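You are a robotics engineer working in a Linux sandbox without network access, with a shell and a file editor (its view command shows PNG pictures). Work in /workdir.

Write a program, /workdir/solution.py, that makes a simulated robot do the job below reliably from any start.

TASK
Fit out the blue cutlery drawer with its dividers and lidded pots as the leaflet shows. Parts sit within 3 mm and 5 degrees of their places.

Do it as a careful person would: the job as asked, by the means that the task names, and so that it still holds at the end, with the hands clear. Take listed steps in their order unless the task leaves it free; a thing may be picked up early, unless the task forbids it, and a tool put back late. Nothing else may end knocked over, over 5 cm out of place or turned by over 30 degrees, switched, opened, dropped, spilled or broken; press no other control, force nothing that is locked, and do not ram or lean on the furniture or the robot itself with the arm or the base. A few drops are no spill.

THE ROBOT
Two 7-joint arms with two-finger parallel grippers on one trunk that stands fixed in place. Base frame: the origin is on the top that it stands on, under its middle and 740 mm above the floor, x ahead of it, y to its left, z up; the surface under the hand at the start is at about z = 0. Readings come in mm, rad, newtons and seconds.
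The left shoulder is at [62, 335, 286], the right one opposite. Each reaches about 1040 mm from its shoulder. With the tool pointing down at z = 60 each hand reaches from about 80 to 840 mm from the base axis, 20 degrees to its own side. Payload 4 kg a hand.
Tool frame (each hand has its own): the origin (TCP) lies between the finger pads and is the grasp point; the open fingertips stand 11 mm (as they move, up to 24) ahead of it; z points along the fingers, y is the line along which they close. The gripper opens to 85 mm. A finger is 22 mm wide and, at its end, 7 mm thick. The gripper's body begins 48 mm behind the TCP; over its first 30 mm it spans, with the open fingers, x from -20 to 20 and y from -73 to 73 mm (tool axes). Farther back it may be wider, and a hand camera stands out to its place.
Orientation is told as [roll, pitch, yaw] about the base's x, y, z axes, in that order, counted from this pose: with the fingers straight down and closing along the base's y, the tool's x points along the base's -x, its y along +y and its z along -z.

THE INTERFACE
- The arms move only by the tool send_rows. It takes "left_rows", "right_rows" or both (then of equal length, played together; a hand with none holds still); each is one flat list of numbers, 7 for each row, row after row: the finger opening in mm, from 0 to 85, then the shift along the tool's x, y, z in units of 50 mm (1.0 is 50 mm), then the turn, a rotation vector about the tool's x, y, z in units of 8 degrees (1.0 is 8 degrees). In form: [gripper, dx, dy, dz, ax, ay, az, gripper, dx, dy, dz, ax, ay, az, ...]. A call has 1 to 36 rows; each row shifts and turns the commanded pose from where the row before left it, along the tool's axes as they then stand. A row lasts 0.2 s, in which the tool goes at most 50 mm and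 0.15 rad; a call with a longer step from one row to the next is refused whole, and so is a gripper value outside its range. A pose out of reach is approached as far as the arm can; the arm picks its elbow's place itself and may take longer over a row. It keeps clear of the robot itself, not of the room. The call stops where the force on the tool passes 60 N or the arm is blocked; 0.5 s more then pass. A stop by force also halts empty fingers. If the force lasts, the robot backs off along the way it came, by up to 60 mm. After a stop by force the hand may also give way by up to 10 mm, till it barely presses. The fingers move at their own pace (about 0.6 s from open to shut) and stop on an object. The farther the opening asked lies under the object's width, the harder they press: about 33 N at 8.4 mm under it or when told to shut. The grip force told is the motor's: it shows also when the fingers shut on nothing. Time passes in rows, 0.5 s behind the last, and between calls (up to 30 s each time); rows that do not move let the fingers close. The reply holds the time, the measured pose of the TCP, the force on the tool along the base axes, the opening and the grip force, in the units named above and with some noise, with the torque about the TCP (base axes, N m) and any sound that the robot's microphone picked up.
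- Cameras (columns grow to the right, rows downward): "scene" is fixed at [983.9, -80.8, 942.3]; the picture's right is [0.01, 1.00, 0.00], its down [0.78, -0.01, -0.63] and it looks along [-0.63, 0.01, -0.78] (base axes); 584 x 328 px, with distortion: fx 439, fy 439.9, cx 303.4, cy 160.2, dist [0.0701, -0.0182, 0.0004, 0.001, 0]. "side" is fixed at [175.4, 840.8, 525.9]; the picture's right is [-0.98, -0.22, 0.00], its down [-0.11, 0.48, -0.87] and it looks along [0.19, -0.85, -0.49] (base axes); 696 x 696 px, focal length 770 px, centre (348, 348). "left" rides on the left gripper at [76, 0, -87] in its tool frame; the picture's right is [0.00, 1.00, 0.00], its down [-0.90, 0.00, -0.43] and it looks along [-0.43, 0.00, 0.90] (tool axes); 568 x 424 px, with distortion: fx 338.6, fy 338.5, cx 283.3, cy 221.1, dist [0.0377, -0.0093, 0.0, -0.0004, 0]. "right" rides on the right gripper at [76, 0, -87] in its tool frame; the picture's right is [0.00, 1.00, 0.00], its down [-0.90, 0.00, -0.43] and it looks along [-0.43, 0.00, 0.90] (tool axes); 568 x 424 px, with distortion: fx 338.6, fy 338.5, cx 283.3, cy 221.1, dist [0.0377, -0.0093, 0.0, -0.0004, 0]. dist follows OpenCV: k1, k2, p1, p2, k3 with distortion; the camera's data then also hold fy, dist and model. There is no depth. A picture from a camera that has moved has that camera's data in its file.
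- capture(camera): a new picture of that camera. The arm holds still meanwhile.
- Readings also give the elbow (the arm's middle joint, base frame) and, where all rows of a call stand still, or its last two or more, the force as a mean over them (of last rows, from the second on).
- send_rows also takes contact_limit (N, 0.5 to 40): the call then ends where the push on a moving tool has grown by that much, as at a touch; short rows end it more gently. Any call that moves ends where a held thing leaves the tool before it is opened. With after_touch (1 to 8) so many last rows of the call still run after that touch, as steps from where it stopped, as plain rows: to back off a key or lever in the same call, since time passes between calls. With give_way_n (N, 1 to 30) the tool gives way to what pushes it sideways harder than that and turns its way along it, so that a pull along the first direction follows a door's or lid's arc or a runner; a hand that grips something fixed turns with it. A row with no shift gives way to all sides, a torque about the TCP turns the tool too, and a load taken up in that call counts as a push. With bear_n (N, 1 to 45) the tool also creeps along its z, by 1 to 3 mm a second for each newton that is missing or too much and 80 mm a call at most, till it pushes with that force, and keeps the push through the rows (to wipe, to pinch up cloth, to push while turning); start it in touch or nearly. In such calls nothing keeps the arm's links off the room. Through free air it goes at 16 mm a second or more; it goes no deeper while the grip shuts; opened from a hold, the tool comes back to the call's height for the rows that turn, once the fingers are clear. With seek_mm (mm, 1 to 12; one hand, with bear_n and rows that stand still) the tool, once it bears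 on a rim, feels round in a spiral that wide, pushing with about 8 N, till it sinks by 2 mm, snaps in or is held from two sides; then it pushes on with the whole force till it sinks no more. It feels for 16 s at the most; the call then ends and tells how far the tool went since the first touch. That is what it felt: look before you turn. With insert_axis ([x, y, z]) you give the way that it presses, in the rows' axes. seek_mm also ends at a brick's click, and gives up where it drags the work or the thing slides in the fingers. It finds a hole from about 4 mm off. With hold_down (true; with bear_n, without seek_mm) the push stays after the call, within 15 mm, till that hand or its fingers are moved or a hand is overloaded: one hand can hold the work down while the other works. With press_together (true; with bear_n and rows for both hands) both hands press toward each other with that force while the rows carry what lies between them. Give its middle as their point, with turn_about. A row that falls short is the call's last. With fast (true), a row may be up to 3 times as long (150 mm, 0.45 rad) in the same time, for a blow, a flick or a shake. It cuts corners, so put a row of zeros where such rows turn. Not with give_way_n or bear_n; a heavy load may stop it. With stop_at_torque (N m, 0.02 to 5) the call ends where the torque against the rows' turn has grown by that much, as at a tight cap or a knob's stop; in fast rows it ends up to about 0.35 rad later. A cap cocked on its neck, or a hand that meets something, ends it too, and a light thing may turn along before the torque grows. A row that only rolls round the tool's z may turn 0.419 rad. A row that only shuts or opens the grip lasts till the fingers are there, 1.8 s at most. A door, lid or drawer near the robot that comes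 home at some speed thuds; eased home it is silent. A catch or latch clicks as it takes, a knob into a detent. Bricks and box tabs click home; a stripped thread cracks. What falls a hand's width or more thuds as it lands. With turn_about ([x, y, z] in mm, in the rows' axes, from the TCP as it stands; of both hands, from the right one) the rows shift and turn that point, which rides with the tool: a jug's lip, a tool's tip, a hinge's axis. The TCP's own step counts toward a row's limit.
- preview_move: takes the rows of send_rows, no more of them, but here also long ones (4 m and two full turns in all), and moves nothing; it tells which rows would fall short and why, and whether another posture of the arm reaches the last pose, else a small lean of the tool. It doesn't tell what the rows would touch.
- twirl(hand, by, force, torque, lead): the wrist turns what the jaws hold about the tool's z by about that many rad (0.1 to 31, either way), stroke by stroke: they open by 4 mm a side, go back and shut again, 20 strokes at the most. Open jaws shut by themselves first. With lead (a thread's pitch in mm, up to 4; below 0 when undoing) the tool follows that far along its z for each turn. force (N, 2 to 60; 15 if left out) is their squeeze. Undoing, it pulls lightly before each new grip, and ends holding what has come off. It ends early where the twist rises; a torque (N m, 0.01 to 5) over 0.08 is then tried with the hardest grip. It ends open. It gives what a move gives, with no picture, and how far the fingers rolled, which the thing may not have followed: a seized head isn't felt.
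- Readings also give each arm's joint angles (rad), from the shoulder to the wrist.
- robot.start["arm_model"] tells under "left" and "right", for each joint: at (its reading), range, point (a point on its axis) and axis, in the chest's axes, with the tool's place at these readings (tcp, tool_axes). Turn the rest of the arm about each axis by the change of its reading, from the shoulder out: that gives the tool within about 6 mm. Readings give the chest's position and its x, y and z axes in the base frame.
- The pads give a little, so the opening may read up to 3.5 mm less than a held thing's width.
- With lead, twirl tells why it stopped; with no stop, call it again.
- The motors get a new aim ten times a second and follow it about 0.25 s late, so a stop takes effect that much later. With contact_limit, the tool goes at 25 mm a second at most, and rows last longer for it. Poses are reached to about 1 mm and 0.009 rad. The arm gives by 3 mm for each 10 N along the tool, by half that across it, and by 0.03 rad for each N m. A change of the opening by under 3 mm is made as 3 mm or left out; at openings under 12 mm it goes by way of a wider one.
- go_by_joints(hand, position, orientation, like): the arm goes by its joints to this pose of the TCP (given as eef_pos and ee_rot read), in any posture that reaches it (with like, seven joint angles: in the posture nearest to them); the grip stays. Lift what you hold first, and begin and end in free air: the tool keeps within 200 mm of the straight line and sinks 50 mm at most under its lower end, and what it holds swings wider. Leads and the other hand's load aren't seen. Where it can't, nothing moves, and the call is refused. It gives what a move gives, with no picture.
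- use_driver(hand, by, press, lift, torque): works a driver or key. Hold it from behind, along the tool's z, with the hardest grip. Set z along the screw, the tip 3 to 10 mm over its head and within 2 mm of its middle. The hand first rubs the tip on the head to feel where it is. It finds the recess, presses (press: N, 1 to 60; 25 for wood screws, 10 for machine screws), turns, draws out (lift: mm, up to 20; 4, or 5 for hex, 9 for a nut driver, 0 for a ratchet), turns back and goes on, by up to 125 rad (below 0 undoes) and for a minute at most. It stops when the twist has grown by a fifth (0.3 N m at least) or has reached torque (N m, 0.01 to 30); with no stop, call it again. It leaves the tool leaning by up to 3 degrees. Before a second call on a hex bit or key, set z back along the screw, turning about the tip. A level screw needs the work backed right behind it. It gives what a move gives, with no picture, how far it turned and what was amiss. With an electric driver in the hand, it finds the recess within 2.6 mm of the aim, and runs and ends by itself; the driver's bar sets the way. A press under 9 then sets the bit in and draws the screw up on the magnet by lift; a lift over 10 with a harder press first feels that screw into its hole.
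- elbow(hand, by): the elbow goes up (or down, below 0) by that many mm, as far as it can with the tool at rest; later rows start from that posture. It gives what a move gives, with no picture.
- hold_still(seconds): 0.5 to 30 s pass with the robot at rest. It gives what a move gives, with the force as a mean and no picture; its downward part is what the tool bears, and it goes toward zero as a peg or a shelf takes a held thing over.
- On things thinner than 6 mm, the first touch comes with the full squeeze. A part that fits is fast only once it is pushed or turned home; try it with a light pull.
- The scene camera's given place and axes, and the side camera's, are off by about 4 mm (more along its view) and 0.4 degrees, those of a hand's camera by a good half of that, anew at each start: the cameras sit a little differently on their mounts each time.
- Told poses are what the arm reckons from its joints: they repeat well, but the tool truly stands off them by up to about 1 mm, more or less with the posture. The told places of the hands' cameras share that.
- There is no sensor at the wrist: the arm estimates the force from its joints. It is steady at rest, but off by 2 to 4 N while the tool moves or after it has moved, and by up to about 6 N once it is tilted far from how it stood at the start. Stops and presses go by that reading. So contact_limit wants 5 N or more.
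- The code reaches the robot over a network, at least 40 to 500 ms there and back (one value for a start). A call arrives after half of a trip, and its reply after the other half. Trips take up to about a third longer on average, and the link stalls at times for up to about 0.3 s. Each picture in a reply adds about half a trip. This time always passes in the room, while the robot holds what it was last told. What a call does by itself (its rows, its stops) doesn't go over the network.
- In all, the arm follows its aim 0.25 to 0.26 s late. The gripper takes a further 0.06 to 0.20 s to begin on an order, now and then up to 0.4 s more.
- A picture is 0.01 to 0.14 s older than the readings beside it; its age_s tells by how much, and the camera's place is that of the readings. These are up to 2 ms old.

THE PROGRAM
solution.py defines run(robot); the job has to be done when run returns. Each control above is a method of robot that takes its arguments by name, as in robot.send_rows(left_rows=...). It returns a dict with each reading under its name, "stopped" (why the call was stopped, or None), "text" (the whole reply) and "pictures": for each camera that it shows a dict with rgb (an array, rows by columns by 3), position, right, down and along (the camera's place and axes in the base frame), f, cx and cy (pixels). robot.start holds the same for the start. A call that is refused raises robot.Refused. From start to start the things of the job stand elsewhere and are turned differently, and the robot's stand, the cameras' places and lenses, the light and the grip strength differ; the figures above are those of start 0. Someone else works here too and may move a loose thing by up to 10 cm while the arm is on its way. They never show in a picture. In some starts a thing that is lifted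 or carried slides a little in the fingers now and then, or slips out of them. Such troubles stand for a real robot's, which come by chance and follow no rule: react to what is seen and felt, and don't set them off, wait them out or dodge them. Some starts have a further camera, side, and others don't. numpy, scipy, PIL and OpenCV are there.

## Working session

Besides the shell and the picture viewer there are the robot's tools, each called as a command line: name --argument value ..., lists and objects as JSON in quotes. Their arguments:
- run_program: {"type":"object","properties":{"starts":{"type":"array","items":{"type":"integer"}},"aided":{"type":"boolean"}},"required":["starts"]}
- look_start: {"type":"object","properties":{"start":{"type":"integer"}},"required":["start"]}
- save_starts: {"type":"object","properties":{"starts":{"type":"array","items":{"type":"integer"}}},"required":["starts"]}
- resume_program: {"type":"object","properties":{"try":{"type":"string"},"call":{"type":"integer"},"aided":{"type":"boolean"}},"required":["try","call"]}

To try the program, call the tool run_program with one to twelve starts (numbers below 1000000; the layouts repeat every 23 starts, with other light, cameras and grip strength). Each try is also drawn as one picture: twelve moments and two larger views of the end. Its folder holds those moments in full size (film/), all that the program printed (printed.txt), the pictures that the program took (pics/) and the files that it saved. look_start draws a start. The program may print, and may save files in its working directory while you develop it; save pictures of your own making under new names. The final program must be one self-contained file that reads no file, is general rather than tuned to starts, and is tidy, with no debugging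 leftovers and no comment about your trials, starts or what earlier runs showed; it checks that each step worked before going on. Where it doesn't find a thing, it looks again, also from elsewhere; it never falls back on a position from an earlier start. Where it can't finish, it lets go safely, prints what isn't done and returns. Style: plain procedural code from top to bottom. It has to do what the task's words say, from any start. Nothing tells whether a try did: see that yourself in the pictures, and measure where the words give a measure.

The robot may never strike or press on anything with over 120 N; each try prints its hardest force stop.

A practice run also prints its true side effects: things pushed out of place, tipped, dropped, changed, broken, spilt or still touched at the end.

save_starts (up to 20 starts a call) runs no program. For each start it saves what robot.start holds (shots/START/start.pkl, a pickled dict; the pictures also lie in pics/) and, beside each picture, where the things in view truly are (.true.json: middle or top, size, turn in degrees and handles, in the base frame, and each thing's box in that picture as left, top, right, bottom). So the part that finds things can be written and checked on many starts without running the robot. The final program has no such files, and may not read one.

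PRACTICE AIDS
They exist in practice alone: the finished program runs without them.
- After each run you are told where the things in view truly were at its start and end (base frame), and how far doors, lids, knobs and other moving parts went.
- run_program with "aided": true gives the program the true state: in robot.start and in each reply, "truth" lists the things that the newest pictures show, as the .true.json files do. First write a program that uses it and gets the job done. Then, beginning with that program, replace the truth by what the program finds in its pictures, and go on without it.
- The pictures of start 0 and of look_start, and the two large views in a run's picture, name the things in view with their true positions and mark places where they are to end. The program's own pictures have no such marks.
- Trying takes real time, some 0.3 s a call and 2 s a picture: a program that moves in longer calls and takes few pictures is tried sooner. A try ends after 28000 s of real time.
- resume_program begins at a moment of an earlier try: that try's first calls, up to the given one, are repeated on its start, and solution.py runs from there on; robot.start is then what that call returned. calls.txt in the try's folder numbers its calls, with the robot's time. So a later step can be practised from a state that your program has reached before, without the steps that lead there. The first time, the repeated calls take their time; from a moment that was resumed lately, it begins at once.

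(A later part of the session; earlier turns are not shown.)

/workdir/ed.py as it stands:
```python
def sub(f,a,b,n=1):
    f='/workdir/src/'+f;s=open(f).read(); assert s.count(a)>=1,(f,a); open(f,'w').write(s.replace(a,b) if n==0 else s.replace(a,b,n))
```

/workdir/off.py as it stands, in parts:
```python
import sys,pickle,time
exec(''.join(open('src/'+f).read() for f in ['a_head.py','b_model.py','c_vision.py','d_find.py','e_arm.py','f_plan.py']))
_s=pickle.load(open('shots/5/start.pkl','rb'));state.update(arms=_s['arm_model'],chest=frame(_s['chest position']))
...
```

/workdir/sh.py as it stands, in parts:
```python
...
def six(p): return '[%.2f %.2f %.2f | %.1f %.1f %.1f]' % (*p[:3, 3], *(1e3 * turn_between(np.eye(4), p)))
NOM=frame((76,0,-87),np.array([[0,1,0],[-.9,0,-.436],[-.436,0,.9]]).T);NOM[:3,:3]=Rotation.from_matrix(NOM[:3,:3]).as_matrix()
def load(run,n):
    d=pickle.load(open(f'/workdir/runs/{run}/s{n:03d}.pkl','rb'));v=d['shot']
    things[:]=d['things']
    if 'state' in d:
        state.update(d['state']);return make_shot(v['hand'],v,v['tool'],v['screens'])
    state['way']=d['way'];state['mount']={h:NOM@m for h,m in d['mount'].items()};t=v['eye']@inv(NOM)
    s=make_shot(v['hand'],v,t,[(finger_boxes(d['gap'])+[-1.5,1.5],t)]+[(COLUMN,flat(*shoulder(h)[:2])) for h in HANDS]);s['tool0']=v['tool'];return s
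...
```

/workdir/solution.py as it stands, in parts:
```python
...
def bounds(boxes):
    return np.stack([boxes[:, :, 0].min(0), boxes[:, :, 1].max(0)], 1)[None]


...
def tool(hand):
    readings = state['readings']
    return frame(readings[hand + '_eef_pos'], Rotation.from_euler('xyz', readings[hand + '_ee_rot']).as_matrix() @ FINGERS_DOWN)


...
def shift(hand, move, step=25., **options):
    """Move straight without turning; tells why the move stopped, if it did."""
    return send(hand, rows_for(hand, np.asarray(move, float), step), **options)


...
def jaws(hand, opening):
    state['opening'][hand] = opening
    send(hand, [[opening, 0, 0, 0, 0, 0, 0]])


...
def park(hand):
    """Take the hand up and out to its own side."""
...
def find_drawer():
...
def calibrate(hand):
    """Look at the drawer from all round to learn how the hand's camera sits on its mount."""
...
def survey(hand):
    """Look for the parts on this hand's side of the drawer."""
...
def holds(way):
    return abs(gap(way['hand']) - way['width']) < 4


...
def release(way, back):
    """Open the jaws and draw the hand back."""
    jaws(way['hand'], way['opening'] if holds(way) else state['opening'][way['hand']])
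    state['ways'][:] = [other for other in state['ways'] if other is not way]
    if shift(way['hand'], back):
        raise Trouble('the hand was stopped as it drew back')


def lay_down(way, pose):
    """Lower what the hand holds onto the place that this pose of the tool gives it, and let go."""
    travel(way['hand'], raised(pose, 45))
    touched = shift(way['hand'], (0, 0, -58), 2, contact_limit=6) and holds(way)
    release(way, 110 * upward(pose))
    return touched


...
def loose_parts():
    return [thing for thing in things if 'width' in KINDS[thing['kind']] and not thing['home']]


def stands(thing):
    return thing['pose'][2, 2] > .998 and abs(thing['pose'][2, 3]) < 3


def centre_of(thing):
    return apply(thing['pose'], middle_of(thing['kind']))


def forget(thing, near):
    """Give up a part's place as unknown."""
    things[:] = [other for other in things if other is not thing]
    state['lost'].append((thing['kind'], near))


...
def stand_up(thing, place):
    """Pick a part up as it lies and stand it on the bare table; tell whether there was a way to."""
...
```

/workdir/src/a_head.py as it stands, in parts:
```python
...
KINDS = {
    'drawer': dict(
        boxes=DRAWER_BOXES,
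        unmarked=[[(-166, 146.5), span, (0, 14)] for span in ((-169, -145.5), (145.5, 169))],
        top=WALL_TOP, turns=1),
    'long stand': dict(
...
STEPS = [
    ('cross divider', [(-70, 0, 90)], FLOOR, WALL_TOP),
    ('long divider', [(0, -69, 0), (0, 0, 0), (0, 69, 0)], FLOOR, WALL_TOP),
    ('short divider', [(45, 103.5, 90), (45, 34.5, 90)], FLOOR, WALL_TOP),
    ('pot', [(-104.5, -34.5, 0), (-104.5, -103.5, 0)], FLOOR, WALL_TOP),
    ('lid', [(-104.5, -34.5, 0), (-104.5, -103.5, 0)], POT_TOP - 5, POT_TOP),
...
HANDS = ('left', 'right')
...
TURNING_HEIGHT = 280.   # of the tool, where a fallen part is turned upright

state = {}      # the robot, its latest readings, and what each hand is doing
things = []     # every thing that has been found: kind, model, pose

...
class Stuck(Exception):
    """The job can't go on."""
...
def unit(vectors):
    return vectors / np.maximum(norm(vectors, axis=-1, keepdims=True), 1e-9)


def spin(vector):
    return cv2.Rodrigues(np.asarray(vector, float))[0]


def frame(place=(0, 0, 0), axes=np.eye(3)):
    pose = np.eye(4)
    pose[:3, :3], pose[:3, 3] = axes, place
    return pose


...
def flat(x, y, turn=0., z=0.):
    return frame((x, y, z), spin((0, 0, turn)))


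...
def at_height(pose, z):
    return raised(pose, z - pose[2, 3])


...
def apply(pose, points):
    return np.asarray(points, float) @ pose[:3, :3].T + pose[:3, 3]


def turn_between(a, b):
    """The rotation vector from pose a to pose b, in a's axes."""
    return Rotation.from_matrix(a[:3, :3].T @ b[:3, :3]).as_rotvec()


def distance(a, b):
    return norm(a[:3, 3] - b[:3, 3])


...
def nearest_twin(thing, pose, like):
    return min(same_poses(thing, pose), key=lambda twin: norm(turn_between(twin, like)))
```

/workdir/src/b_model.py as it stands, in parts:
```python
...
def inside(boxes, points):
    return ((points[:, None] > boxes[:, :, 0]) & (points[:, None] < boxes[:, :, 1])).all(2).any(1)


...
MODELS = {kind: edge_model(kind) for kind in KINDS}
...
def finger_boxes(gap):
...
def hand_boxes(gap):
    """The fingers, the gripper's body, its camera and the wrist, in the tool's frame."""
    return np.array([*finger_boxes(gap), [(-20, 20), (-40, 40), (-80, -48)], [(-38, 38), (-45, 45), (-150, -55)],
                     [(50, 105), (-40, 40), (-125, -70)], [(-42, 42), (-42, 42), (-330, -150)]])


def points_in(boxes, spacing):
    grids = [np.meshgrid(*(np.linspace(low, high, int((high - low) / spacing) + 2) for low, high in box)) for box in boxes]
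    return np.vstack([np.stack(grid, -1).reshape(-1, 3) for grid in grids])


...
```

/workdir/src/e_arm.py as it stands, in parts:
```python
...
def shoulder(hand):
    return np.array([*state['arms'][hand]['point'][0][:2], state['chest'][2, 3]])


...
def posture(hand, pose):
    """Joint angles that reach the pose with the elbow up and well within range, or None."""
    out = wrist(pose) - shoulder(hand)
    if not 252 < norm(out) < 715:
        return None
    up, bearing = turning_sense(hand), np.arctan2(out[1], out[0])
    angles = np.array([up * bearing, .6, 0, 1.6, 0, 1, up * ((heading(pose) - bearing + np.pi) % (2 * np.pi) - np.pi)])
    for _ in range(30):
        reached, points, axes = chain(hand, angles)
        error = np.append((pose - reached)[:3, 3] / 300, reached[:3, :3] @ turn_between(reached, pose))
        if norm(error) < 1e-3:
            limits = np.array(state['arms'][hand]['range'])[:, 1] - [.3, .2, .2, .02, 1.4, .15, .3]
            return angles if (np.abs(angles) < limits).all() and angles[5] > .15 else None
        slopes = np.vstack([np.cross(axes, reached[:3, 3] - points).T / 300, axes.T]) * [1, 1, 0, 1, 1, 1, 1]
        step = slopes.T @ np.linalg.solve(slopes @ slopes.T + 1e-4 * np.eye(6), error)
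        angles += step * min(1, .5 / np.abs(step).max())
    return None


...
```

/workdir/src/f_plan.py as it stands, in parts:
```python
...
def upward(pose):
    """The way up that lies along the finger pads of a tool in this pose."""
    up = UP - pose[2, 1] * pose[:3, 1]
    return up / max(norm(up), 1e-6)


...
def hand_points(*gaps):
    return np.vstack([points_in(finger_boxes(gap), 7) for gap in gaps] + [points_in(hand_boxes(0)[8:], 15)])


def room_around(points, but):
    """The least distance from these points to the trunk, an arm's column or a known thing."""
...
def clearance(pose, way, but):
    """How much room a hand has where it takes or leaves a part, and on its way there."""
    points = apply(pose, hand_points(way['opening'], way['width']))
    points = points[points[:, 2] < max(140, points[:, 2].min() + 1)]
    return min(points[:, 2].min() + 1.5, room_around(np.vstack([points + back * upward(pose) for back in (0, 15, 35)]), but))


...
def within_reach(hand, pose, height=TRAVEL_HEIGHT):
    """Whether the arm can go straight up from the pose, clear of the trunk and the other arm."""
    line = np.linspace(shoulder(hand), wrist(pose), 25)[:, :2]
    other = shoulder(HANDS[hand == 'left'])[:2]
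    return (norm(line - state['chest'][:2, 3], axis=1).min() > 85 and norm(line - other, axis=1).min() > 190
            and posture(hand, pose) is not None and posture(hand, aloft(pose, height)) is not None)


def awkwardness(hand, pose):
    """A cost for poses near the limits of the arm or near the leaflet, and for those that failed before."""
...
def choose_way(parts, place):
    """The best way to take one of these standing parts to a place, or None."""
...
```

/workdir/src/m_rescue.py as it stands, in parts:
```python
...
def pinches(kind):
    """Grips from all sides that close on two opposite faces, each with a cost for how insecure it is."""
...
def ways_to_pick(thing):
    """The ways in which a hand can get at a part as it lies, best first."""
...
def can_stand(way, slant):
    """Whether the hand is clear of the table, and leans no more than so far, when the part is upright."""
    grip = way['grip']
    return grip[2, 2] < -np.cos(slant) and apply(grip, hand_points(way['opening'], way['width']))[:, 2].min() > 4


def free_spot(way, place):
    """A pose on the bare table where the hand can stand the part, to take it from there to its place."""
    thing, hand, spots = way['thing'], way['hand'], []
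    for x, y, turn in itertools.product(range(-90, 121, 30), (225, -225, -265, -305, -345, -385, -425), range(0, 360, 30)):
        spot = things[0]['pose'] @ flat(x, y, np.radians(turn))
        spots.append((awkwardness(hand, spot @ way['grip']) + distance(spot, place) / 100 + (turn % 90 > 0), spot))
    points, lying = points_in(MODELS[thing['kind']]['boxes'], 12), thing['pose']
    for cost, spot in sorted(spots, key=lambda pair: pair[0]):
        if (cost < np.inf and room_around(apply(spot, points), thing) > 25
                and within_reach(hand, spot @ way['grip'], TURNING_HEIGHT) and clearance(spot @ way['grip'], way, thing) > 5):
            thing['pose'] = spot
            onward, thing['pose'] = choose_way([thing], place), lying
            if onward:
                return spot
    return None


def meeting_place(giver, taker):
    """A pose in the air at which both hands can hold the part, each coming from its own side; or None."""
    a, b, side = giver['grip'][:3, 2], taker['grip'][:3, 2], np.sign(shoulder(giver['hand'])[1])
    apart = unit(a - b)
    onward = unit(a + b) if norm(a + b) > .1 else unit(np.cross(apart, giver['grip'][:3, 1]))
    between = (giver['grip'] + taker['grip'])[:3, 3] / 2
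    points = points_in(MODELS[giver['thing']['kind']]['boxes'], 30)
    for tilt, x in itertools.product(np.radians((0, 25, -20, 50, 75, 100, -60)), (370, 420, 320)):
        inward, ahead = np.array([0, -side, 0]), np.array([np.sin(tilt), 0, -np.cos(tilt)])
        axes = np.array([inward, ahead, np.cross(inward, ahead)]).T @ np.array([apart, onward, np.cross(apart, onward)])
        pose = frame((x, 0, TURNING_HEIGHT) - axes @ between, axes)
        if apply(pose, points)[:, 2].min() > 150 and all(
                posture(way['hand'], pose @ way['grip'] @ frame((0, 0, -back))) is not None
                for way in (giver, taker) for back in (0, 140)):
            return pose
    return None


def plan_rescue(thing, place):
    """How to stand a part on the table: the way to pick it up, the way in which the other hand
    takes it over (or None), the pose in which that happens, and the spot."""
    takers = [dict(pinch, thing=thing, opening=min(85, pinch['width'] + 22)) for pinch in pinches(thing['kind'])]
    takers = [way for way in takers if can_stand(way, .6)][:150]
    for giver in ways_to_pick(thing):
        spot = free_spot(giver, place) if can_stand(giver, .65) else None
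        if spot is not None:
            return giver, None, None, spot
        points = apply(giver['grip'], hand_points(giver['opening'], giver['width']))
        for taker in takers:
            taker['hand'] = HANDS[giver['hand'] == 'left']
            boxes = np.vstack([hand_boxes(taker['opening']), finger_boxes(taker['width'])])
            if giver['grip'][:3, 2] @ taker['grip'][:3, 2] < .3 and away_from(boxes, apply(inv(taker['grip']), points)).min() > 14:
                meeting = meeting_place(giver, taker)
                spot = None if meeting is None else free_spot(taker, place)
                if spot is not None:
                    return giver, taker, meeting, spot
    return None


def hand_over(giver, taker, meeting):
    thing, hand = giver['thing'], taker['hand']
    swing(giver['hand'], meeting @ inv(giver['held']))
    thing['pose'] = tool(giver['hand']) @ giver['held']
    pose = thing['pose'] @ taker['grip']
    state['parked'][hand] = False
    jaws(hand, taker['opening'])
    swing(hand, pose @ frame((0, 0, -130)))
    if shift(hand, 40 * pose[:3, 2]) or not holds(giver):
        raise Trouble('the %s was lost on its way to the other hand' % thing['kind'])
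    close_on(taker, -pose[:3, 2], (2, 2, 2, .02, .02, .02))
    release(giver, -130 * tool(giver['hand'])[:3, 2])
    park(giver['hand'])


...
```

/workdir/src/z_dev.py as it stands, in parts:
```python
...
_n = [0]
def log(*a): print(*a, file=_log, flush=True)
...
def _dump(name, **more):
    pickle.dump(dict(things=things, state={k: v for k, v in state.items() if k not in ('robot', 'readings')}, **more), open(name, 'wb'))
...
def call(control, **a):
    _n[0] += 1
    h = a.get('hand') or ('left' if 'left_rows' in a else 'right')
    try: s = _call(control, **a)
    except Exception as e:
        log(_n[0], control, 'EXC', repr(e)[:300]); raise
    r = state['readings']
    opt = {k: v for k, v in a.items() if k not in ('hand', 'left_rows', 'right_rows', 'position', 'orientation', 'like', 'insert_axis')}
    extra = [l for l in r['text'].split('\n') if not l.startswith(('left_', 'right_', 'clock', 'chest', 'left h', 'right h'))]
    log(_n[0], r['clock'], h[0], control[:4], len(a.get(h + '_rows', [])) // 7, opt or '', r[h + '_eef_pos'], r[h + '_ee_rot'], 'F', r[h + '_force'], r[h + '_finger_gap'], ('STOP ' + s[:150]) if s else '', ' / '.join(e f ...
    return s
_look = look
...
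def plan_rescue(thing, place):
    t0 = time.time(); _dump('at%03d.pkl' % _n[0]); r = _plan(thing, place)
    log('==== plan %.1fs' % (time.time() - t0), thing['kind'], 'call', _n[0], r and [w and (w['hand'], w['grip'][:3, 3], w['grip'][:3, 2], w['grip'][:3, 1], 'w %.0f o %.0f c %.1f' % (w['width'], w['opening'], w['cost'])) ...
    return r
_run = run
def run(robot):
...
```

View /workdir/pics/a.png

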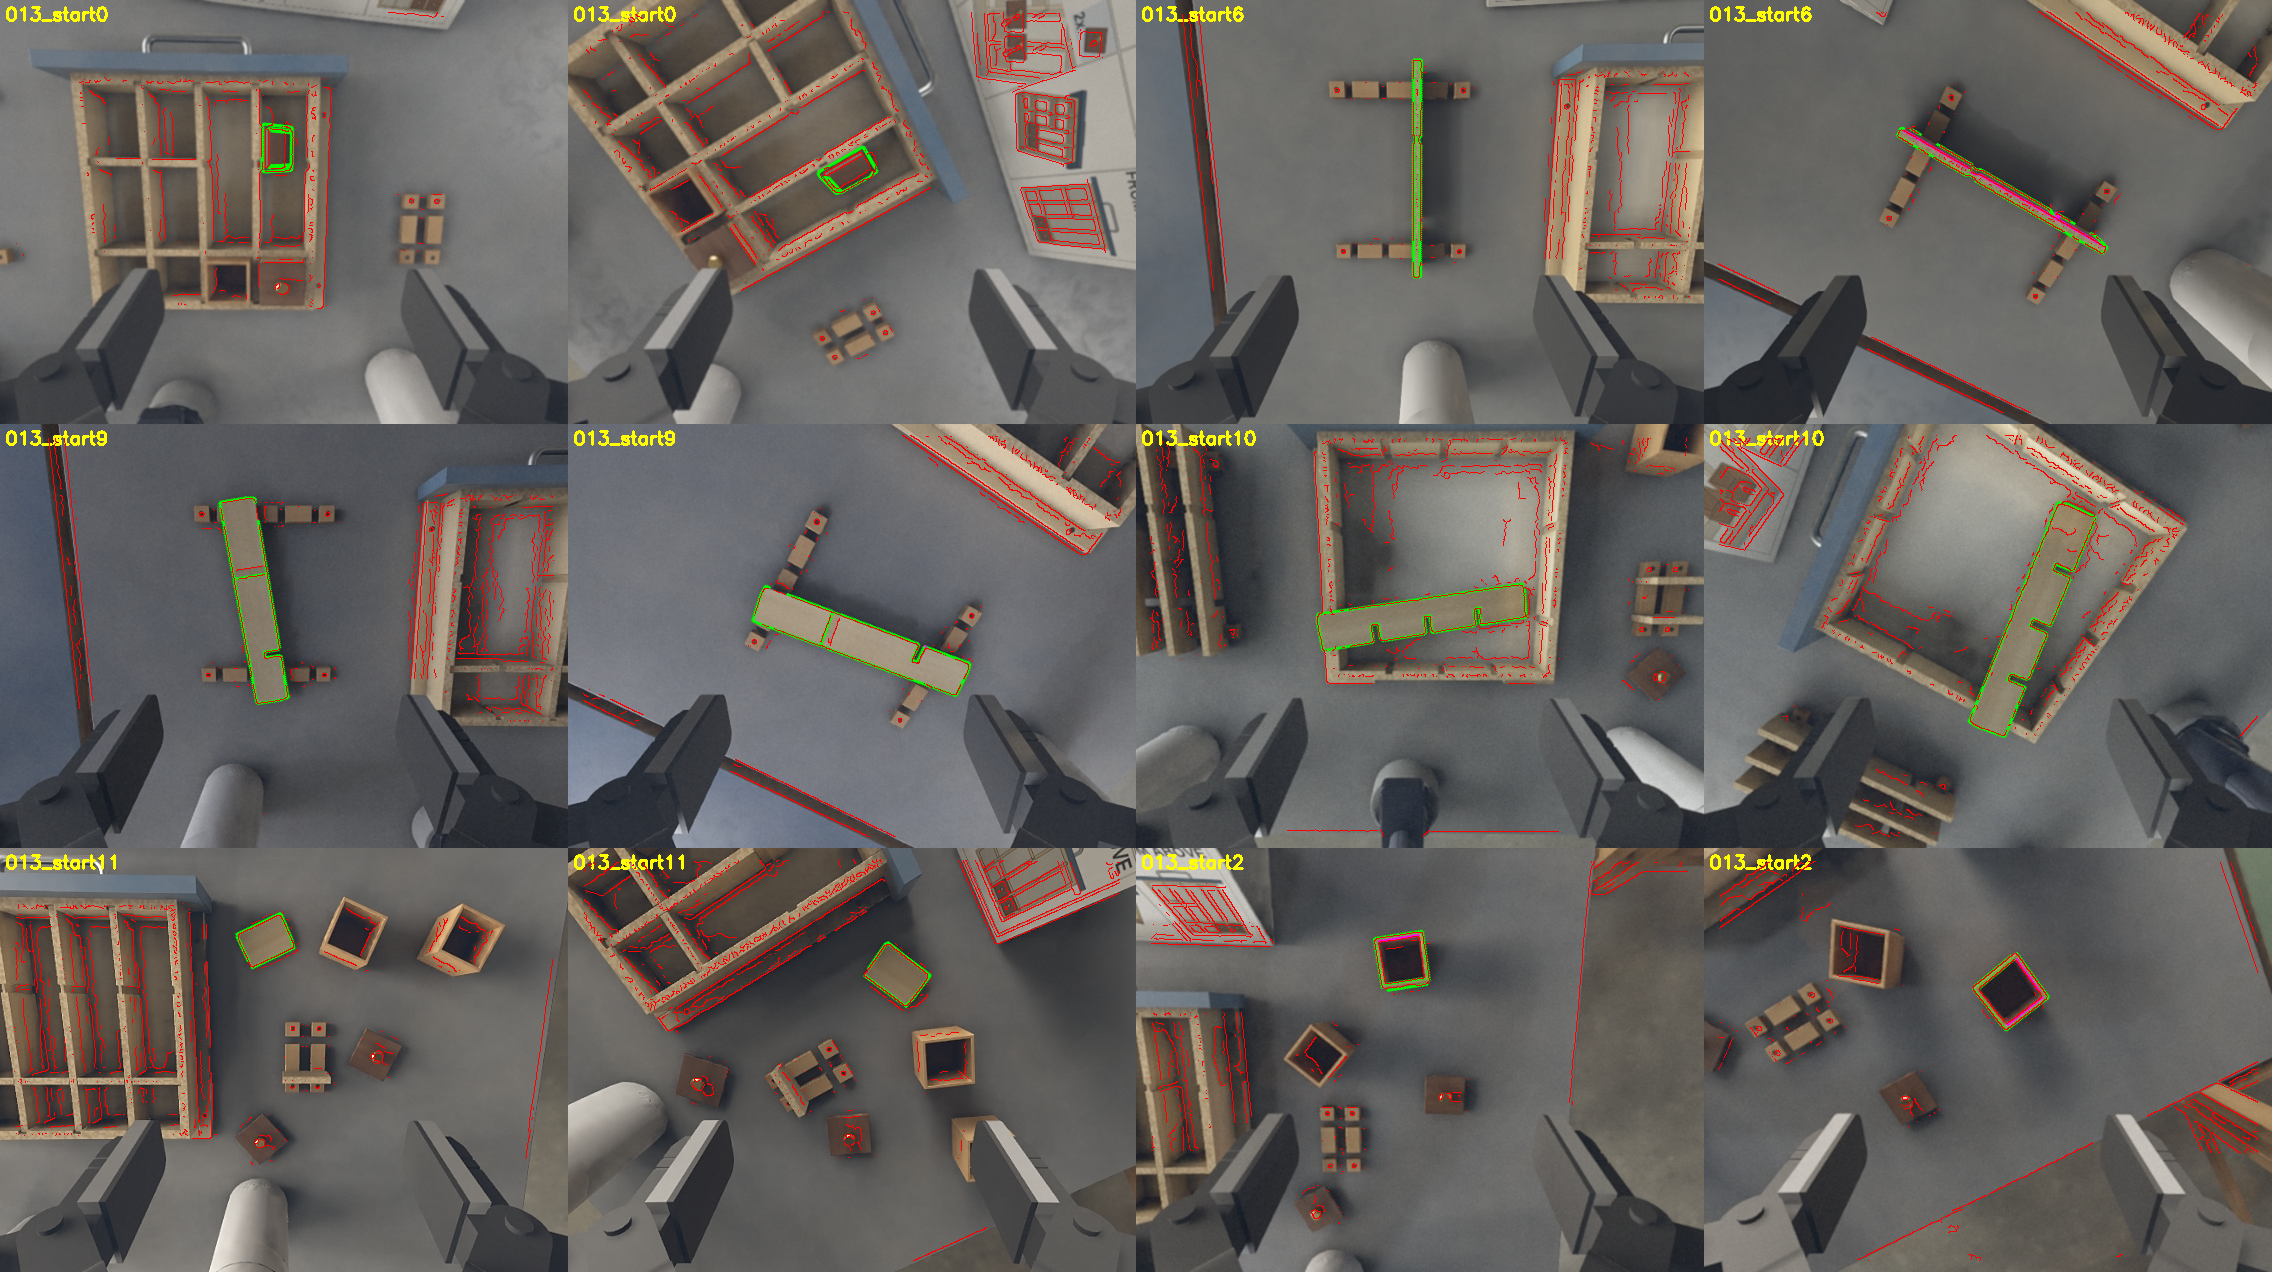

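```bash
cd /workdir; cat > t17.py <<'E'
from sh import *
import cProfile,pstats,signal
state['mount']={h:NOM for h in HANDS}
def al(*a): raise TimeoutError
signal.signal(signal.SIGALRM,al)
def show(r): return r and [w and (w['hand'], w['grip'][:3, 3], w['grip'][:3, 2], w['grip'][:3, 1], 'w %.0f o %.0f c %.1f' % (w['width'], w['opening'], w['cost'])) for w in r[:2]], r and r[2] is not None and six(r[2]), r and six(r[3])
for run,ts in pickle.load(open('cases.pkl','rb')):
    things[:]=ts;th=ts[-1];kind=th['kind'];pinches(kind)
    pl=[things[0]['pose']@flat(*p[0][:2],np.radians(p[0][2]),h) for k,p,h,_ in STEPS if k==kind][0]
    t0=time.time();W=ways_to_pick(th);t1=time.time()
    pr=cProfile.Profile();signal.alarm(25);r='timeout'
    try: pr.enable();r=show(plan_rescue(th,pl))
    except TimeoutError: pass
    pr.disable();signal.alarm(0)
    print(run,kind,len(W),'%.1f %.1f'%(t1-t0,time.time()-t1),r,flush=True)
    st=pstats.Stats(pr).stats
    print('    ',[(k[2],v[0],round(v[3],1)) for k,v in st.items() if k[2] in('free_spot','meeting_place','can_stand','choose_way','away_from','posture','clearance')])
E
timeout 400 python t17.py
```

```text
013_start0 lid 42 5.6 6.3 ([('left', array([ 0.  , 11.28, -1.51]), array([ 0.  , -0.87,  0.5 ]), array([1., 0., 0.]), 'w 57 o 77 c 14.2'), ('right', array([ 0.  ,  0.  , 36.26]), array([-0., -0., -1.]), array([-0., -1., -0.]), 'w 16 o 38 c 4.6')], '[370.00 12.23 266.43 | 1047.2 -0.0 0.0]', '[400.49 -276.82 0.00 | 0.0 0.0 -4.9]')
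     [('choose_way', 1, 0.3), ('clearance', 221, 5.6), ('free_spot', 1, 0.4), ('posture', 147, 0.3), ('meeting_place', 2, 0.1), ('away_from', 3604, 3.6), ('can_stand', 2567, 0.0)]
013_start6 long divider 42 0.6 25.0 timeout
     [('choose_way', 10, 47.7), ('clearance', 1066, 20.2), ('free_spot', 1, 25.0), ('posture', 2366, 4.6), ('away_from', 18388, 9.7), ('can_stand', 3807, 0.0)]
013_start9 long divider 42 0.7 25.0 timeout
     [('clearance', 54, 0.6), ('posture', 3528, 6.5), ('meeting_place', 234, 7.1), ('away_from', 2757, 16.5), ('can_stand', 3819, 0.0)]
013_start10 cross divider 42 1.2 2.5 ([('left', array([  0.  , -16.36,  22.5 ]), array([0., 1., 0.]), array([0., 0., 1.]), 'w 45 o 65 c 8.0'), ('right', array([-80.  ,   0.  ,  41.28]), array([-0., -0., -1.]), array([0., 1., 0.]), 'w 9 o 31 c 8.3')], '[330.00 16.77 251.67 | -0.0 1202.2 -2902.5]', '[279.10 -275.54 0.00 | 0.0 0.0 3141.2]')
     [('choose_way', 1, 0.2), ('clearance', 52, 1.1), ('free_spot', 1, 0.2), ('posture', 142, 0.3), ('meeting_place', 2, 0.1), ('away_from', 944, 1.5), ('can_stand', 3656, 0.0)]
013_start11 short divider 42 4.7 5.7 ([('right', array([ 0.  , 15.52, 32.5 ]), array([-0., -1., -0.]), array([-1., -0., -0.]), 'w 64 o 84 c 12.5'), ('left', array([ 0.  ,  0.  , 62.28]), array([-0., -0., -1.]), array([0., 1., 0.]), 'w 9 o 31 c 5.9')], '[370.00 -28.02 241.00 | 0.0 1202.2 2902.5]', '[399.56 123.52 0.00 | -0.0 -0.0 -3139.1]')
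     [('choose_way', 1, 0.1), ('clearance', 453, 4.8), ('free_spot', 1, 0.1), ('posture', 94, 0.2), ('meeting_place', 1, 0.0), ('away_from', 7339, 1.7), ('can_stand', 3927, 0.0)]
013_start2 pot 42 0.4 0.7 ([('right', array([ 0.  , -0.  , 55.67]), array([ 0.,  0., -1.]), array([-1., -0., -0.]), 'w 57 o 77 c 6.1'), None], False, '[250.49 177.25 0.00 | 0.0 0.0 3139.1]')
     [('choose_way', 1, 0.1), ('clearance', 45, 0.3), ('free_spot', 1, 0.1), ('posture', 90, 0.1), ('away_from', 848, 0.0), ('can_stand', 5345, 0.0)]
```

```bash
cd /workdir; cat > t18.py <<'E'
from sh import *
for h in HANDS:
    a=state['arms'][h];print(h,{k:np.array(v).round(2).tolist() for k,v in a.items()})
# roll feasibility for a hand pointing inward/down
for h in HANDS:
  side=np.sign(shoulder(h)[1])
  for tilt in (0,25,-20,50,75,100):
    t=np.radians(tilt);z=unit(np.array([0,-side,0])+np.array([np.sin(t),0,-np.cos(t)]));x0=np.array([np.cos(t),0,np.sin(t)])
    out=''
    for roll in range(0,360,30):
        x=spin(z*np.radians(roll))@x0
        p=posture(h,frame((370,0,280),np.array([x,np.cross(z,x),z]).T));out+=' %3d:%s'%(roll,'  -  ' if p is None else '%5.2f'%p[6])
    print(h,tilt,out, p)
E
python t18.py
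```

```text
Traceback (most recent call last):
  File "/workdir/t18.py", line 3, in <module>
    a=state['arms'][h];print(h,{k:np.array(v).round(2).tolist() for k,v in a.items()})
                                  ~~~~~~~~~~~~~~~~~^^^
numpy._core._exceptions._UFuncOutputCastingError: Cannot cast ufunc 'multiply' output from dtype('float64') to dtype('bool') with casting rule 'same_kind'
```

```bash
cd /workdir; sed -i 's/{k:np.array(v).round(2).tolist() for k,v in a.items()}/a/' t18.py; python t18.py
```

```text
left {'at': [0.54995, 0.47787, -0.19042, 1.06657, 0.08727, 1.60413, 2.42479], 'range': [[-3.05433, 3.05433], [-2.19911, 2.19911], [-3.05433, 3.05433], [0.03491, 2.53073], [-3.05433, 3.05433], [-2.04204, 2.04204], [-3.05433, 3.05433]], 'point': [[60.0, 330.0, -128.3], [62.8, 334.6, 0.0], [148.6, 289.4, 186.8], [226.9, 234.1, 374.2], [379.8, 92.5, 381.8], [459.5, 22.9, 385.4], [459.5, 22.7, 217.9]], 'axis': [[0.0, 0.0, -1.0], [0.5227, 0.8525, 0.0], [0.3921, -0.2404, 0.888], [0.6565, 0.7493, -0.087], [0.7537, -0.6564, 0.0337], [0.6568, 0.7541, 0.0001], [0.0004, -0.0002, -1.0]], 'slides': [False, False, False, False, False, False, False], 'tcp': [459.5, 22.7, 75.9], 'tool_axes': [[-1.0, -0.0003, -0.0004], [-0.0003, 1.0, -0.0002], [0.0004, -0.0002, -1.0]]}
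right {'at': [0.08779, 0.46304, 0.79919, 1.34303, -0.32812, 1.46747, -2.45201], 'range': [[-3.05433, 3.05433], [-2.19911, 2.19911], [-3.05433, 3.05433], [0.03491, 2.53073], [-3.05433, 3.05433], [-2.04204, 2.04204], [-3.05433, 3.05433]], 'point': [[60.0, -330.0, -128.3], [60.5, -335.4, 0.0], [154.7, -333.5, 188.3], [252.0, -320.4, 374.4], [415.5, -447.7, 351.3], [496.9, -514.7, 340.5], [497.3, -514.7, 173.1]], 'axis': [[0.0, 0.0, 1.0], [-0.0877, 0.9961, 0.0], [-0.445, -0.0392, -0.8947], [0.5777, 0.7508, -0.3202], [-0.7671, 0.6335, 0.1014], [0.6368, 0.771, 0.0004], [-0.0016, 0.0009, 1.0]], 'slides': [False, False, False, False, False, False, False], 'tcp': [497.5, -514.8, 31.0], 'tool_axes': [[-1.0, 0.0008, -0.0016], [0.0008, 1.0, -0.0009], [0.0016, -0.0009, -1.0]]}
left 0    0: 0.35  30: 0.87  60: 1.40  90: 1.92 120: 2.44 150:  -   180:  -   210:-2.27 240:-1.75 270:-1.22 300:-0.70 330:-0.17 [ 0.34  0.21  0.    2.05 -1.03  0.89 -0.17]
left 25    0: 1.04  30: 1.56  60: 2.09  90: 2.61 120:  -   150:  -   180:  -   210:-1.58 240:-1.06 270:-0.53 300:-0.01 330: 0.52 [ 0.47  0.07  0.    2.32 -1.54  0.52  0.52]
left -20    0: 0.08  30: 0.60  60: 1.12  90: 1.65 120: 2.17 150: 2.69 180:  -   210:-2.54 240:-2.02 270:-1.49 300:-0.97 330:-0.45 [ 0.28  0.37  0.    1.86 -0.94  1.18 -0.45]
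left 50    0:  -    30:  -    60:  -    90:  -   120:  -   150:  -   180:  -   210:  -   240:  -   270:  -   300:  -   330:  -   None
left 75    0:  -    30:  -    60:  -    90:  -   120:  -   150:  -   180:  -   210:  -   240:  -   270:  -   300:  -   330:  -   None
left 100    0:  -    30:  -    60:  -    90:  -   120:  -   150:  -   180:  -   210:  -   240:  -   270:  -   300:  -   330:  -   None
right 0    0: 0.35  30:-0.17  60:-0.70  90:-1.22 120:-1.75 150:-2.27 180:  -   210:  -   240: 2.44 270: 1.92 300: 1.40 330: 0.87 [ 0.34  0.21  0.    2.05 -1.03  0.89  0.87]
right 25    0: 1.04  30: 0.52  60:-0.01  90:-0.53 120:-1.05 150:-1.58 180:  -   210:  -   240:  -   270: 2.61 300: 2.09 330: 1.56 [ 0.47  0.06  0.    2.32 -1.53  0.52  1.56]
right -20    0: 0.08  30:-0.45  60:-0.97  90:-1.49 120:-2.02 150:-2.54 180:  -   210: 2.69 240: 2.17 270: 1.65 300: 1.12 330: 0.60 [ 0.28  0.37  0.    1.86 -0.94  1.18  0.6 ]
right 50    0:  -    30:  -    60:  -    90:  -   120:  -   150:  -   180:  -   210:  -   240:  -   270:  -   300:  -   330:  -   None
right 75    0:  -    30:  -    60:  -    90:  -   120:  -   150:  -   180:  -   210:  -   240:  -   270:  -   300:  -   330:  -   None
right 100    0:  -    30:  -    60:  -    90:  -   120:  -   150:  -   180:  -   210:  -   240:  -   270:  -   300:  -   330:  -   None
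```

```bash
cd /workdir; python - <<'E'
from ed import sub
sub('e_arm.py',"""            limits = np.array(state['arms'][hand]['range'])[:, 1] - [.3, .2, .2, .02, 1.4, .15, .3]
""","""            angles = (angles + np.pi) % (2 * np.pi) - np.pi
            limits = np.array(state['arms'][hand]['range'])[:, 1] - [.3, .2, .2, .02, 1.4, .15, .3]
""")
sub('f_plan.py',"""    points = points[points[:, 2] < max(140, points[:, 2].min() + 1)]
    return min(points[:, 2].min() + 1.5, room_around(np.vstack([points + back * upward(pose) for back in (0, 15, 35)]), but))
""","""    least = points[:, 2].min() + 1.5
    points = points[points[:, 2] < max(140, least)]
    for back in (0, 15, 35):
        if least > 0:
            least = min(least, room_around(points + back * upward(pose), but))
    return least
""")
s=open('src/m_rescue.py').read()
a=s.index('def free_spot');b=s.index('def meeting_place')
s=s[:a]+'''def free_spot(way, place):
    """A pose on the bare table where the hand can stand the part, to take it from there to its place."""
    thing, hand, spots = way['thing'], way['hand'], []
    for x, y, turn in itertools.product(range(-90, 121, 30), (225, -225, -265, -305, -345, -385, -425), range(0, 360, 30)):
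        spot = things[0]['pose'] @ flat(x, y, np.radians(turn))
        spots.append((awkwardness(hand, spot @ way['grip']) + distance(spot, place) / 100 + (turn % 90 > 0), spot))
    points, lying = points_in(MODELS[thing['kind']]['boxes'], 12), thing['pose']
    free = (spot for cost, spot in sorted(spots, key=lambda pair: pair[0])
            if cost < np.inf and room_around(apply(spot, points), thing) > 25
            and within_reach(hand, spot @ way['grip'], TURNING_HEIGHT) and clearance(spot @ way['grip'], way, thing) > 5)
    for spot in itertools.islice(free, 0, 40, 5):
        thing['pose'] = spot
        onward, thing['pose'] = choose_way([thing], place), lying
        if onward:
            return spot
    return None


'''+s[b:]
a=s.index('def plan_rescue');b=s.index('def hand_over')
s=s[:a]+'''def takeovers(giver):
    """The ways in which the other hand can take the part from this one, each with the pose where they meet."""
    points, barred = apply(giver['grip'], hand_points(giver['opening'], giver['width'])[::2]), set()
    for pinch in pinches(giver['thing']['kind']):
        taker = dict(pinch, thing=giver['thing'], hand=HANDS[giver['hand'] == 'left'], opening=min(85, pinch['width'] + 22))
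        bearing = taker['grip'][:3, :3].tobytes()
        if bearing in barred or giver['grip'][:3, 2] @ taker['grip'][:3, 2] > .3 or not can_stand(taker, .6):
            continue
        boxes = np.vstack([hand_boxes(taker['opening']), finger_boxes(taker['width'])]) + [-9, 9]
        if not inside(boxes, apply(inv(taker['grip']), points)).any():
            barred.add(bearing)
            meeting = meeting_place(giver, taker)
            if meeting is not None:
                yield taker, meeting


def plan_rescue(thing, place):
    """How to stand a part on the table: the way to pick it up, the way in which the other hand
    takes it over (or None), the pose in which that happens, and the spot."""
    def plans():
        givers = ways_to_pick(thing)
        yield from [(giver, None, None) for giver in givers if can_stand(giver, .65)][:3]
        for giver in givers:
            for taker, meeting in itertools.islice(takeovers(giver), 2):
                yield giver, taker, meeting

    for giver, taker, meeting in itertools.islice(plans(), 10):
        spot = free_spot(taker or giver, place)
        if spot is not None:
            return giver, taker, meeting, spot
    return None


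'''+s[b:]
open('src/m_rescue.py','w').write(s)
E
sed -i "s/pl=\[things.*/pl=[things[0]['pose']@flat(*p[-1][:2],np.radians(p[-1][2]),h) for k,p,h,_ in STEPS if k==kind][0]/" t17.py; timeout 400 python t17.py
```

```text
013_start0 lid 42 2.7 25.0 timeout
     [('choose_way', 2, 21.9), ('meeting_place', 1, 0.0), ('posture', 4267, 7.6), ('free_spot', 1, 22.0), ('away_from', 56512, 5.8), ('can_stand', 59, 0.0), ('clearance', 1841, 16.8)]
013_start6 long divider 42 0.6 0.8 ([('left', array([ 0.  ,  0.  , 41.28]), array([-0., -0., -1.]), array([-0., -1., -0.]), 'w 9 o 29 c 5.1'), None], False, '[368.95 224.24 0.00 | 0.0 0.0 -1.6]')
     [('choose_way', 1, 0.1), ('posture', 90, 0.2), ('free_spot', 1, 0.1), ('away_from', 2176, 0.1), ('can_stand', 42, 0.0), ('clearance', 45, 0.5)]
013_start9 long divider 42 0.6 1.0 ([('left', array([  0.  , -12.36,  22.5 ]), array([0., 1., 0.]), array([-0., -0., -1.]), 'w 45 o 65 c 6.4'), ('right', array([60.  ,  0.  , 55.28]), array([-0., -0., -1.]), array([-0., -1., -0.]), 'w 9 o 31 c 7.1')], '[410.66 23.13 263.80 | 597.1 1115.6 -2693.3]', '[400.00 123.34 0.00 | 0.0 0.0 -0.6]')
     [('choose_way', 1, 0.1), ('meeting_place', 1, 0.0), ('posture', 103, 0.2), ('free_spot', 1, 0.2), ('away_from', 2384, 0.1), ('can_stand', 236, 0.0), ('clearance', 58, 0.5)]
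013_start10 cross divider 42 1.1 1.7 ([('left', array([  0.  , -16.36,  22.5 ]), array([0., 1., 0.]), array([0., 0., 1.]), 'w 45 o 65 c 8.0'), ('right', array([-47.19,   0.  ,  44.07]), array([ 0.26,  0.  , -0.97]), array([0., 1., 0.]), 'w 9 o 31 c 8.2')], '[355.82 21.27 247.16 | -367.3 -1155.5 2789.6]', '[279.10 -275.54 0.00 | 0.0 0.0 3141.2]')
     [('choose_way', 1, 0.2), ('meeting_place', 1, 0.0), ('posture', 106, 0.2), ('free_spot', 1, 0.2), ('away_from', 2416, 0.7), ('can_stand', 309, 0.0), ('clearance', 52, 1.2)]
013_start11 short divider 42 0.9 1.1 ([('right', array([ 0.  , 15.52, 32.5 ]), array([-0., -1., -0.]), array([-1., -0., -0.]), 'w 64 o 84 c 12.5'), ('left', array([ 0.  ,  0.  , 41.28]), array([-0., -0., -1.]), array([0., 1., 0.]), 'w 9 o 31 c 2.1')], '[370.00 -20.60 248.43 | 0.0 1202.2 2902.5]', '[429.56 123.59 0.00 | -0.0 -0.0 -3139.1]')
     [('choose_way', 1, 0.1), ('meeting_place', 1, 0.0), ('posture', 94, 0.2), ('free_spot', 1, 0.1), ('away_from', 2800, 0.2), ('can_stand', 45, 0.0), ('clearance', 453, 0.8)]
013_start2 pot 42 0.5 0.8 ([('right', array([ 0.  , -0.  , 55.67]), array([ 0.,  0., -1.]), array([-1., -0., -0.]), 'w 57 o 77 c 6.1'), None], False, '[250.49 177.25 0.00 | 0.0 0.0 3139.1]')
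     [('choose_way', 1, 0.1), ('posture', 90, 0.1), ('free_spot', 1, 0.2), ('away_from', 2784, 0.1), ('can_stand', 42, 0.0), ('clearance', 45, 0.4)]
```

```bash
cd /workdir; cat > src/r_run.py <<'E'
# ------------------------------------------------------------------ the job

def let_go():
    """Put back what a hand still holds, and draw the hands clear."""
    for way in state['ways'][::-1]:
        hand = way['hand']
        try:
            if len(state['ways']) > 1:
                release(way, -130 * tool(hand)[:3, 2])
            elif holds(way):
                lay_down(way, way['start'])
            else:
                release(way, 100 * upward(tool(hand)))
        except Trouble:
            if holds(way):
                shift(hand, (0, 0, -tool(hand)[2, 3]), 3, contact_limit=8)
                jaws(hand, way['opening'])
            state['ways'][:] = [other for other in state['ways'] if other is not way]


def recover():
    """After a mishap, let go, and give up the part's place as unknown."""
    thing, hands = state['part'], [way['hand'] for way in state['ways']]
    let_go()
    if thing is not None:
        near = tool(hands[0])[:3, 3] if hands else centre_of(thing)
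        forget(thing, np.append(near[:2], 25))
        state['part'] = None


def undone():
    return [step for step in state['steps'] if not any(thing['home'] is step for thing in things)]


def place_for(step):
    """The pose that a step asks for; a lid's is drawn halfway to where its pot truly stands."""
    place = things[0]['pose'] @ step['place']
    for thing in things:
        if step['kind'] == 'lid' and thing['kind'] == 'pot' and distance(at_height(thing['pose'], place[2, 3]), place) < 5:
            place[:2, 3] = (place + thing['pose'])[:2, 3] / 2
    return place


def sits_in(thing, place):
    pose = nearest_twin(thing, thing['pose'], place)
    return distance(pose, place) < 2.5 and norm(turn_between(pose, place)) < .05


def to_table(thing):
    return stand_up(thing, place_for(next(step for step in undone() if step['kind'] == thing['kind'])))


def work_on(steps):
    """Do the next thing that brings a part to the place of the first of these steps."""
    kind = steps[0]['kind']
    fallen = [thing for thing in loose_parts() if not stands(thing)]
    parts = [thing for thing in loose_parts() if thing['kind'] == kind]
    landed = [(thing, step) for thing in fallen for step in steps
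              if step['kind'] == thing['kind'] and sits_in(thing, place_for(step))]
    if state['lost']:
        locate(*state['lost'][0])
        state['lost'].pop(0)
    elif landed:
        thing, step = landed[0]
        thing['home'] = step
    elif not parts:
        locate(kind, apply(things[0]['pose'], (0, 330 if kind in ('cross divider', 'long divider') else -330, 25)))
    elif not fallen and (way := choose_way(parts, place_for(steps[0]))):
        put_in(way, steps[0])
    else:
        wanted = (fallen + parts)[0]
        nearest = sorted(loose_parts(), key=lambda thing: distance(thing['pose'], wanted['pose']))
        if not any(to_table(thing) for thing in nearest[:3] if distance(thing['pose'], wanted['pose']) < 130):
            raise Stuck('no hand can get at a %s' % wanted['kind'])


def set_up(robot):
    start = robot.start
    things.clear()
    state.update(robot=robot, readings=start, arms=start['arm_model'], chest=frame(start['chest position']), mount={},
                 opening=dict.fromkeys(HANDS, 85), parked=dict.fromkeys(HANDS, False), ways=[], part=None, lost=[], failed=[])
    state['steps'] = [dict(kind=kind, place=flat(x, y, np.radians(turn), height), rim=rim)
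                      for kind, places, height, rim in STEPS for x, y, turn in places]
    for hand in HANDS:
        picture = start['pictures'][hand]
        axes = Rotation.from_matrix(np.array([picture['right'], picture['down'], picture['along']]).T).as_matrix()
        state['mount'][hand] = inv(tool(hand)) @ frame(picture['position'], axes)


def look_round():
    find_drawer()
    for hand in HANDS:
        calibrate(hand)
        survey(hand)


def fit_out():
    for _ in range(MOST_ROUNDS):
        try:
            if not undone():
                return
            work_on(undone())
        except Trouble as trouble:
            print('Beginning anew, as', trouble)
            recover()
    raise Stuck('too many steps had to be begun anew')


def run(robot):
    set_up(robot)
    try:
        look_round()
        fit_out()
    except (Trouble, Stuck, robot.Refused) as reason:
        print('Stopping, as', reason)
        let_go()
    for hand in HANDS:
        try:
            park(hand)
        except Trouble as trouble:
            print('The %s hand is not parked, as %s' % (hand, trouble))
    for step in undone():
        print('Not done: the %s at x = %.0f, y = %.0f in the drawer' % (step['kind'], *step['place'][:2, 3]))
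    if not undone():
        print('The drawer is fitted out.')
E
python - <<'E'
from ed import sub
sub('a_head.py',"\nstate = {}","MOST_ROUNDS = 60        # of taking, putting in or looking for a part, before the job is given up\n\nstate = {}")
s=open('src/z_dev.py').read()
a=s.index('_run = run')
s=s[:a]+'''
def truth_note(thing):
    N = {'pot': 'beech pot', 'lid': 'walnut lid'}
    T = [t for t in state.get('truth', []) if t['name'] == N.get(thing['kind'], thing['kind'])]
    if T:
        c = apply(thing['pose'], bounds(MODELS[thing['kind']]['boxes'])[0].mean(1))
        t = min(T, key=lambda t: norm(np.array(t['centre']) - c))
        log('  ## TRUE', {k: v for k, v in t.items() if k not in ('box',)}, 'mine', c, 'x', thing['pose'][:3, 0], 'up', thing['pose'][:3, 2])
def look2(hand):
    _n[0] += 1
    robot = state['robot']; cap = robot.capture
    class R:
        Refused = robot.Refused
        def capture(self, **a):
            r = cap(**a); state['truth'] = r.get('truth', []); return r
    state['robot'] = R()
    try: s = _look(hand)
    finally: state['robot'] = robot
    log(_n[0], 'look', hand)
    _dump('s%03d.pkl' % _n[0], shot={k: v for k, v in s.items() if k not in ('image', 'warmth', 'yellow')})
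    return s
look = look2
_locate2 = locate
def locate(kind, near):
    _locate2(kind, near)
    truth_note([t for t in things if t['kind'] == kind][-1])
_work_on = work_on
def work_on(steps):
    _dump('w%03d.pkl' % _n[0]); return _work_on(steps)
# injected drops
_inj = dict(count=None, done=[], rng=np.random.default_rng(int(time.time() * 1e3) % 2 ** 31))
_put_in = put_in
def put_in(way, step):
    rng = _inj['rng']
    if not any(s is step for s in _inj['done']) and rng.random() < DROPS.get(step['kind'], 0):
        n = int(max(distance(way['thing']['pose'], way['goal']) / 80, 1)) + 1
        _inj['count'] = int(rng.integers(0, n + 2))
    _inj['done'].append(step)
    try: return _put_in(way, step)
    finally: _inj['count'] = None
_call2 = call
def call(control, **a):
    if _inj['count'] is not None and state['ways'] and holds(state['ways'][0]) and not state['parked'][state['ways'][0]['hand']]:
        way = state['ways'][0]; h = way['hand']
        if _inj['count'] == 0:
            _inj['count'] = None; share = _inj['rng'].uniform(.15, 1)
            if control == 'send_rows':
                a[h + '_rows'] = a[h + '_rows'][:7 * max(1, int(share * len(a[h + '_rows']) / 7))]
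            else:
                a['position'] = (tool(h)[:3, 3] * (1 - share) + share * np.array(a['position'])).tolist()
            _call2(control, **a)
            log('#### INJECTED DROP', way['thing']['kind'], tool(h)[:3, 3])
            _call2('send_rows', **{h + '_rows': [min(85, way['width'] + 5.), 0, 0, 0, 0, 0, 0] * 3})
            _call2('send_rows', **{h + '_rows': [0, 0, 0, 0, 0, 0, 0]})
            return 'the thing left the tool'
        _inj['count'] -= 1
    return _call2(control, **a)
_run = run
def run(robot):
    global set_up, look_round
    if RESUME:
        def set_up(robot):
            import base64
            d = pickle.loads(base64.b64decode(RESUME)); things[:] = d['things']; state.update(d['state'], robot=robot, readings=robot.start); _n[0] = RESUME_N
        def look_round(): pass
    try: _run(robot)
    except Exception as e:
        log(traceback.format_exc()); print('CRASH', repr(e), _n[0])
    log('END', len(undone()), 'undone')
'''
open('src/z_dev.py','w').write(s)
E
cat > build.sh <<'E'
#!/bin/bash
# build.sh final | build.sh [drops-dict] [run call]
cd /workdir; cat src/[a-y]_*.py > solution.py
if [ "$1" != final ]; then cat src/z_dev.py >> solution.py
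  D="$1"; [ -z "$D" ] && D='{}'; [ "$D" = all ] && D="dict.fromkeys(KINDS, .6)"
  echo "DROPS = $D" >> solution.py
  if [ -n "$2" ]; then echo "RESUME = '$(base64 -w0 runs/$2/w$(printf %03d $3).pkl)'; RESUME_N = $3" >> solution.py; else echo "RESUME = None" >> solution.py; fi
fi
python -m py_compile solution.py
E
./build.sh all; cat shots/5/pics/*scene.true.json | head -c 1200; ls runs/014_start3 | head -30; tail -5 runs/014_start3/calls.txt;  tail -5 runs/014_start3/log.txt
```

```text
{"time_s": 0.0, "things": [{"name": "cross divider", "centre": [360.0, 395.0, 23.0], "size": [274.0, 9.0, 45.0], "yaw": 0.0, "tilt": 0, "foot_top_z": [0.0, 45.0], "box": [219, 69, 280, 98]}, {"name": "long divider", "centre": [360.0, 350.0, 23.0], "size": [276.0, 9.0, 45.0], "yaw": -180.0, "tilt": 0, "foot_top_z": [0.0, 45.0], "box": [223, 75, 285, 105]}, {"name": "long divider", "centre": [360.0, 305.0, 23.0], "size": [276.0, 9.0, 45.0], "yaw": -180.0, "tilt": 0, "foot_top_z": [0.0, 45.0], "box": [226, 84, 282, 113]}, {"name": "long divider", "centre": [360.0, 260.0, 23.0], "size": [276.0, 9.0, 45.0], "yaw": -180.0, "tilt": 0, "foot_top_z": [0.0, 45.0], "box": [230, 95, 276, 120]}, {"name": "short divider", "centre": [270.0, -350.0, 23.0], "size": [64.0, 9.0, 45.0], "yaw": -90.0, "tilt": 0, "foot_top_z": [0.0, 45.0], "box": [304, 226, 315, 248]}, {"name": "beech pot", "centre": [136.0, -432.0, 32.0], "size": [57.0, 57.0, 64.0], "yaw": 11.0, "tilt": 0, "foot_top_z": [0.0, 64.0], "box": [270, 259, 296, 291]}, {"name": "walnut lid", "centre": [481.0, -472.0, 13.0], "size": [57.0, 57.0, 26.0], "yaw": 25.0, "tilt": 0, "foot_top_z": [0.0, 26.0], "box": [371, 232, 395, 255]}, {"name": "sat135.pkl
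at141.pkl
at146.pkl
at151.pkl
at156.pkl
at161.pkl
at166.pkl
at171.pkl
at176.pkl
at181.pkl
at186.pkl
at191.pkl
at196.pkl
at201.pkl
at206.pkl
at211.pkl
at216.pkl
at221.pkl
at226.pkl
at231.pkl
at236.pkl
at241.pkl
at246.pkl
at251.pkl
at256.pkl
at261.pkl
at266.pkl
at271.pkl
at276.pkl
at281.pkl
285 337.2 s send_rows
286 338.0 s go_by_joints
287 338.8 s send_rows
288 338.8 s capture
289 340.7 s go_by_joints
324 338.8 l send 1  [370.3, 435.4, 320.8] [0.0, -0.171, -2.623] F [-0.3, -0.2, 1.4] 84.8  
325 look left
326 go_by_joints EXC Refused('it found no way there; nothing moved')
!!!! TROUBLE the arm found no way call 326
327 340.7 l go_b 0  [310.0, 550.3, 329.5] [0.002, -0.005, -2.445] F [1.2, 0.4, 2.8] 84.8  
```

```bash
cd /workdir; python - <<'E'
from ed import sub
sub('z_dev.py',"log(_n[0], control, 'EXC', repr(e)[:300]); raise","_n[0] -= 1; log(_n[0], control, 'EXC', repr(e)[:300]); raise")
E
./build.sh all
```

```text
(no output)
```

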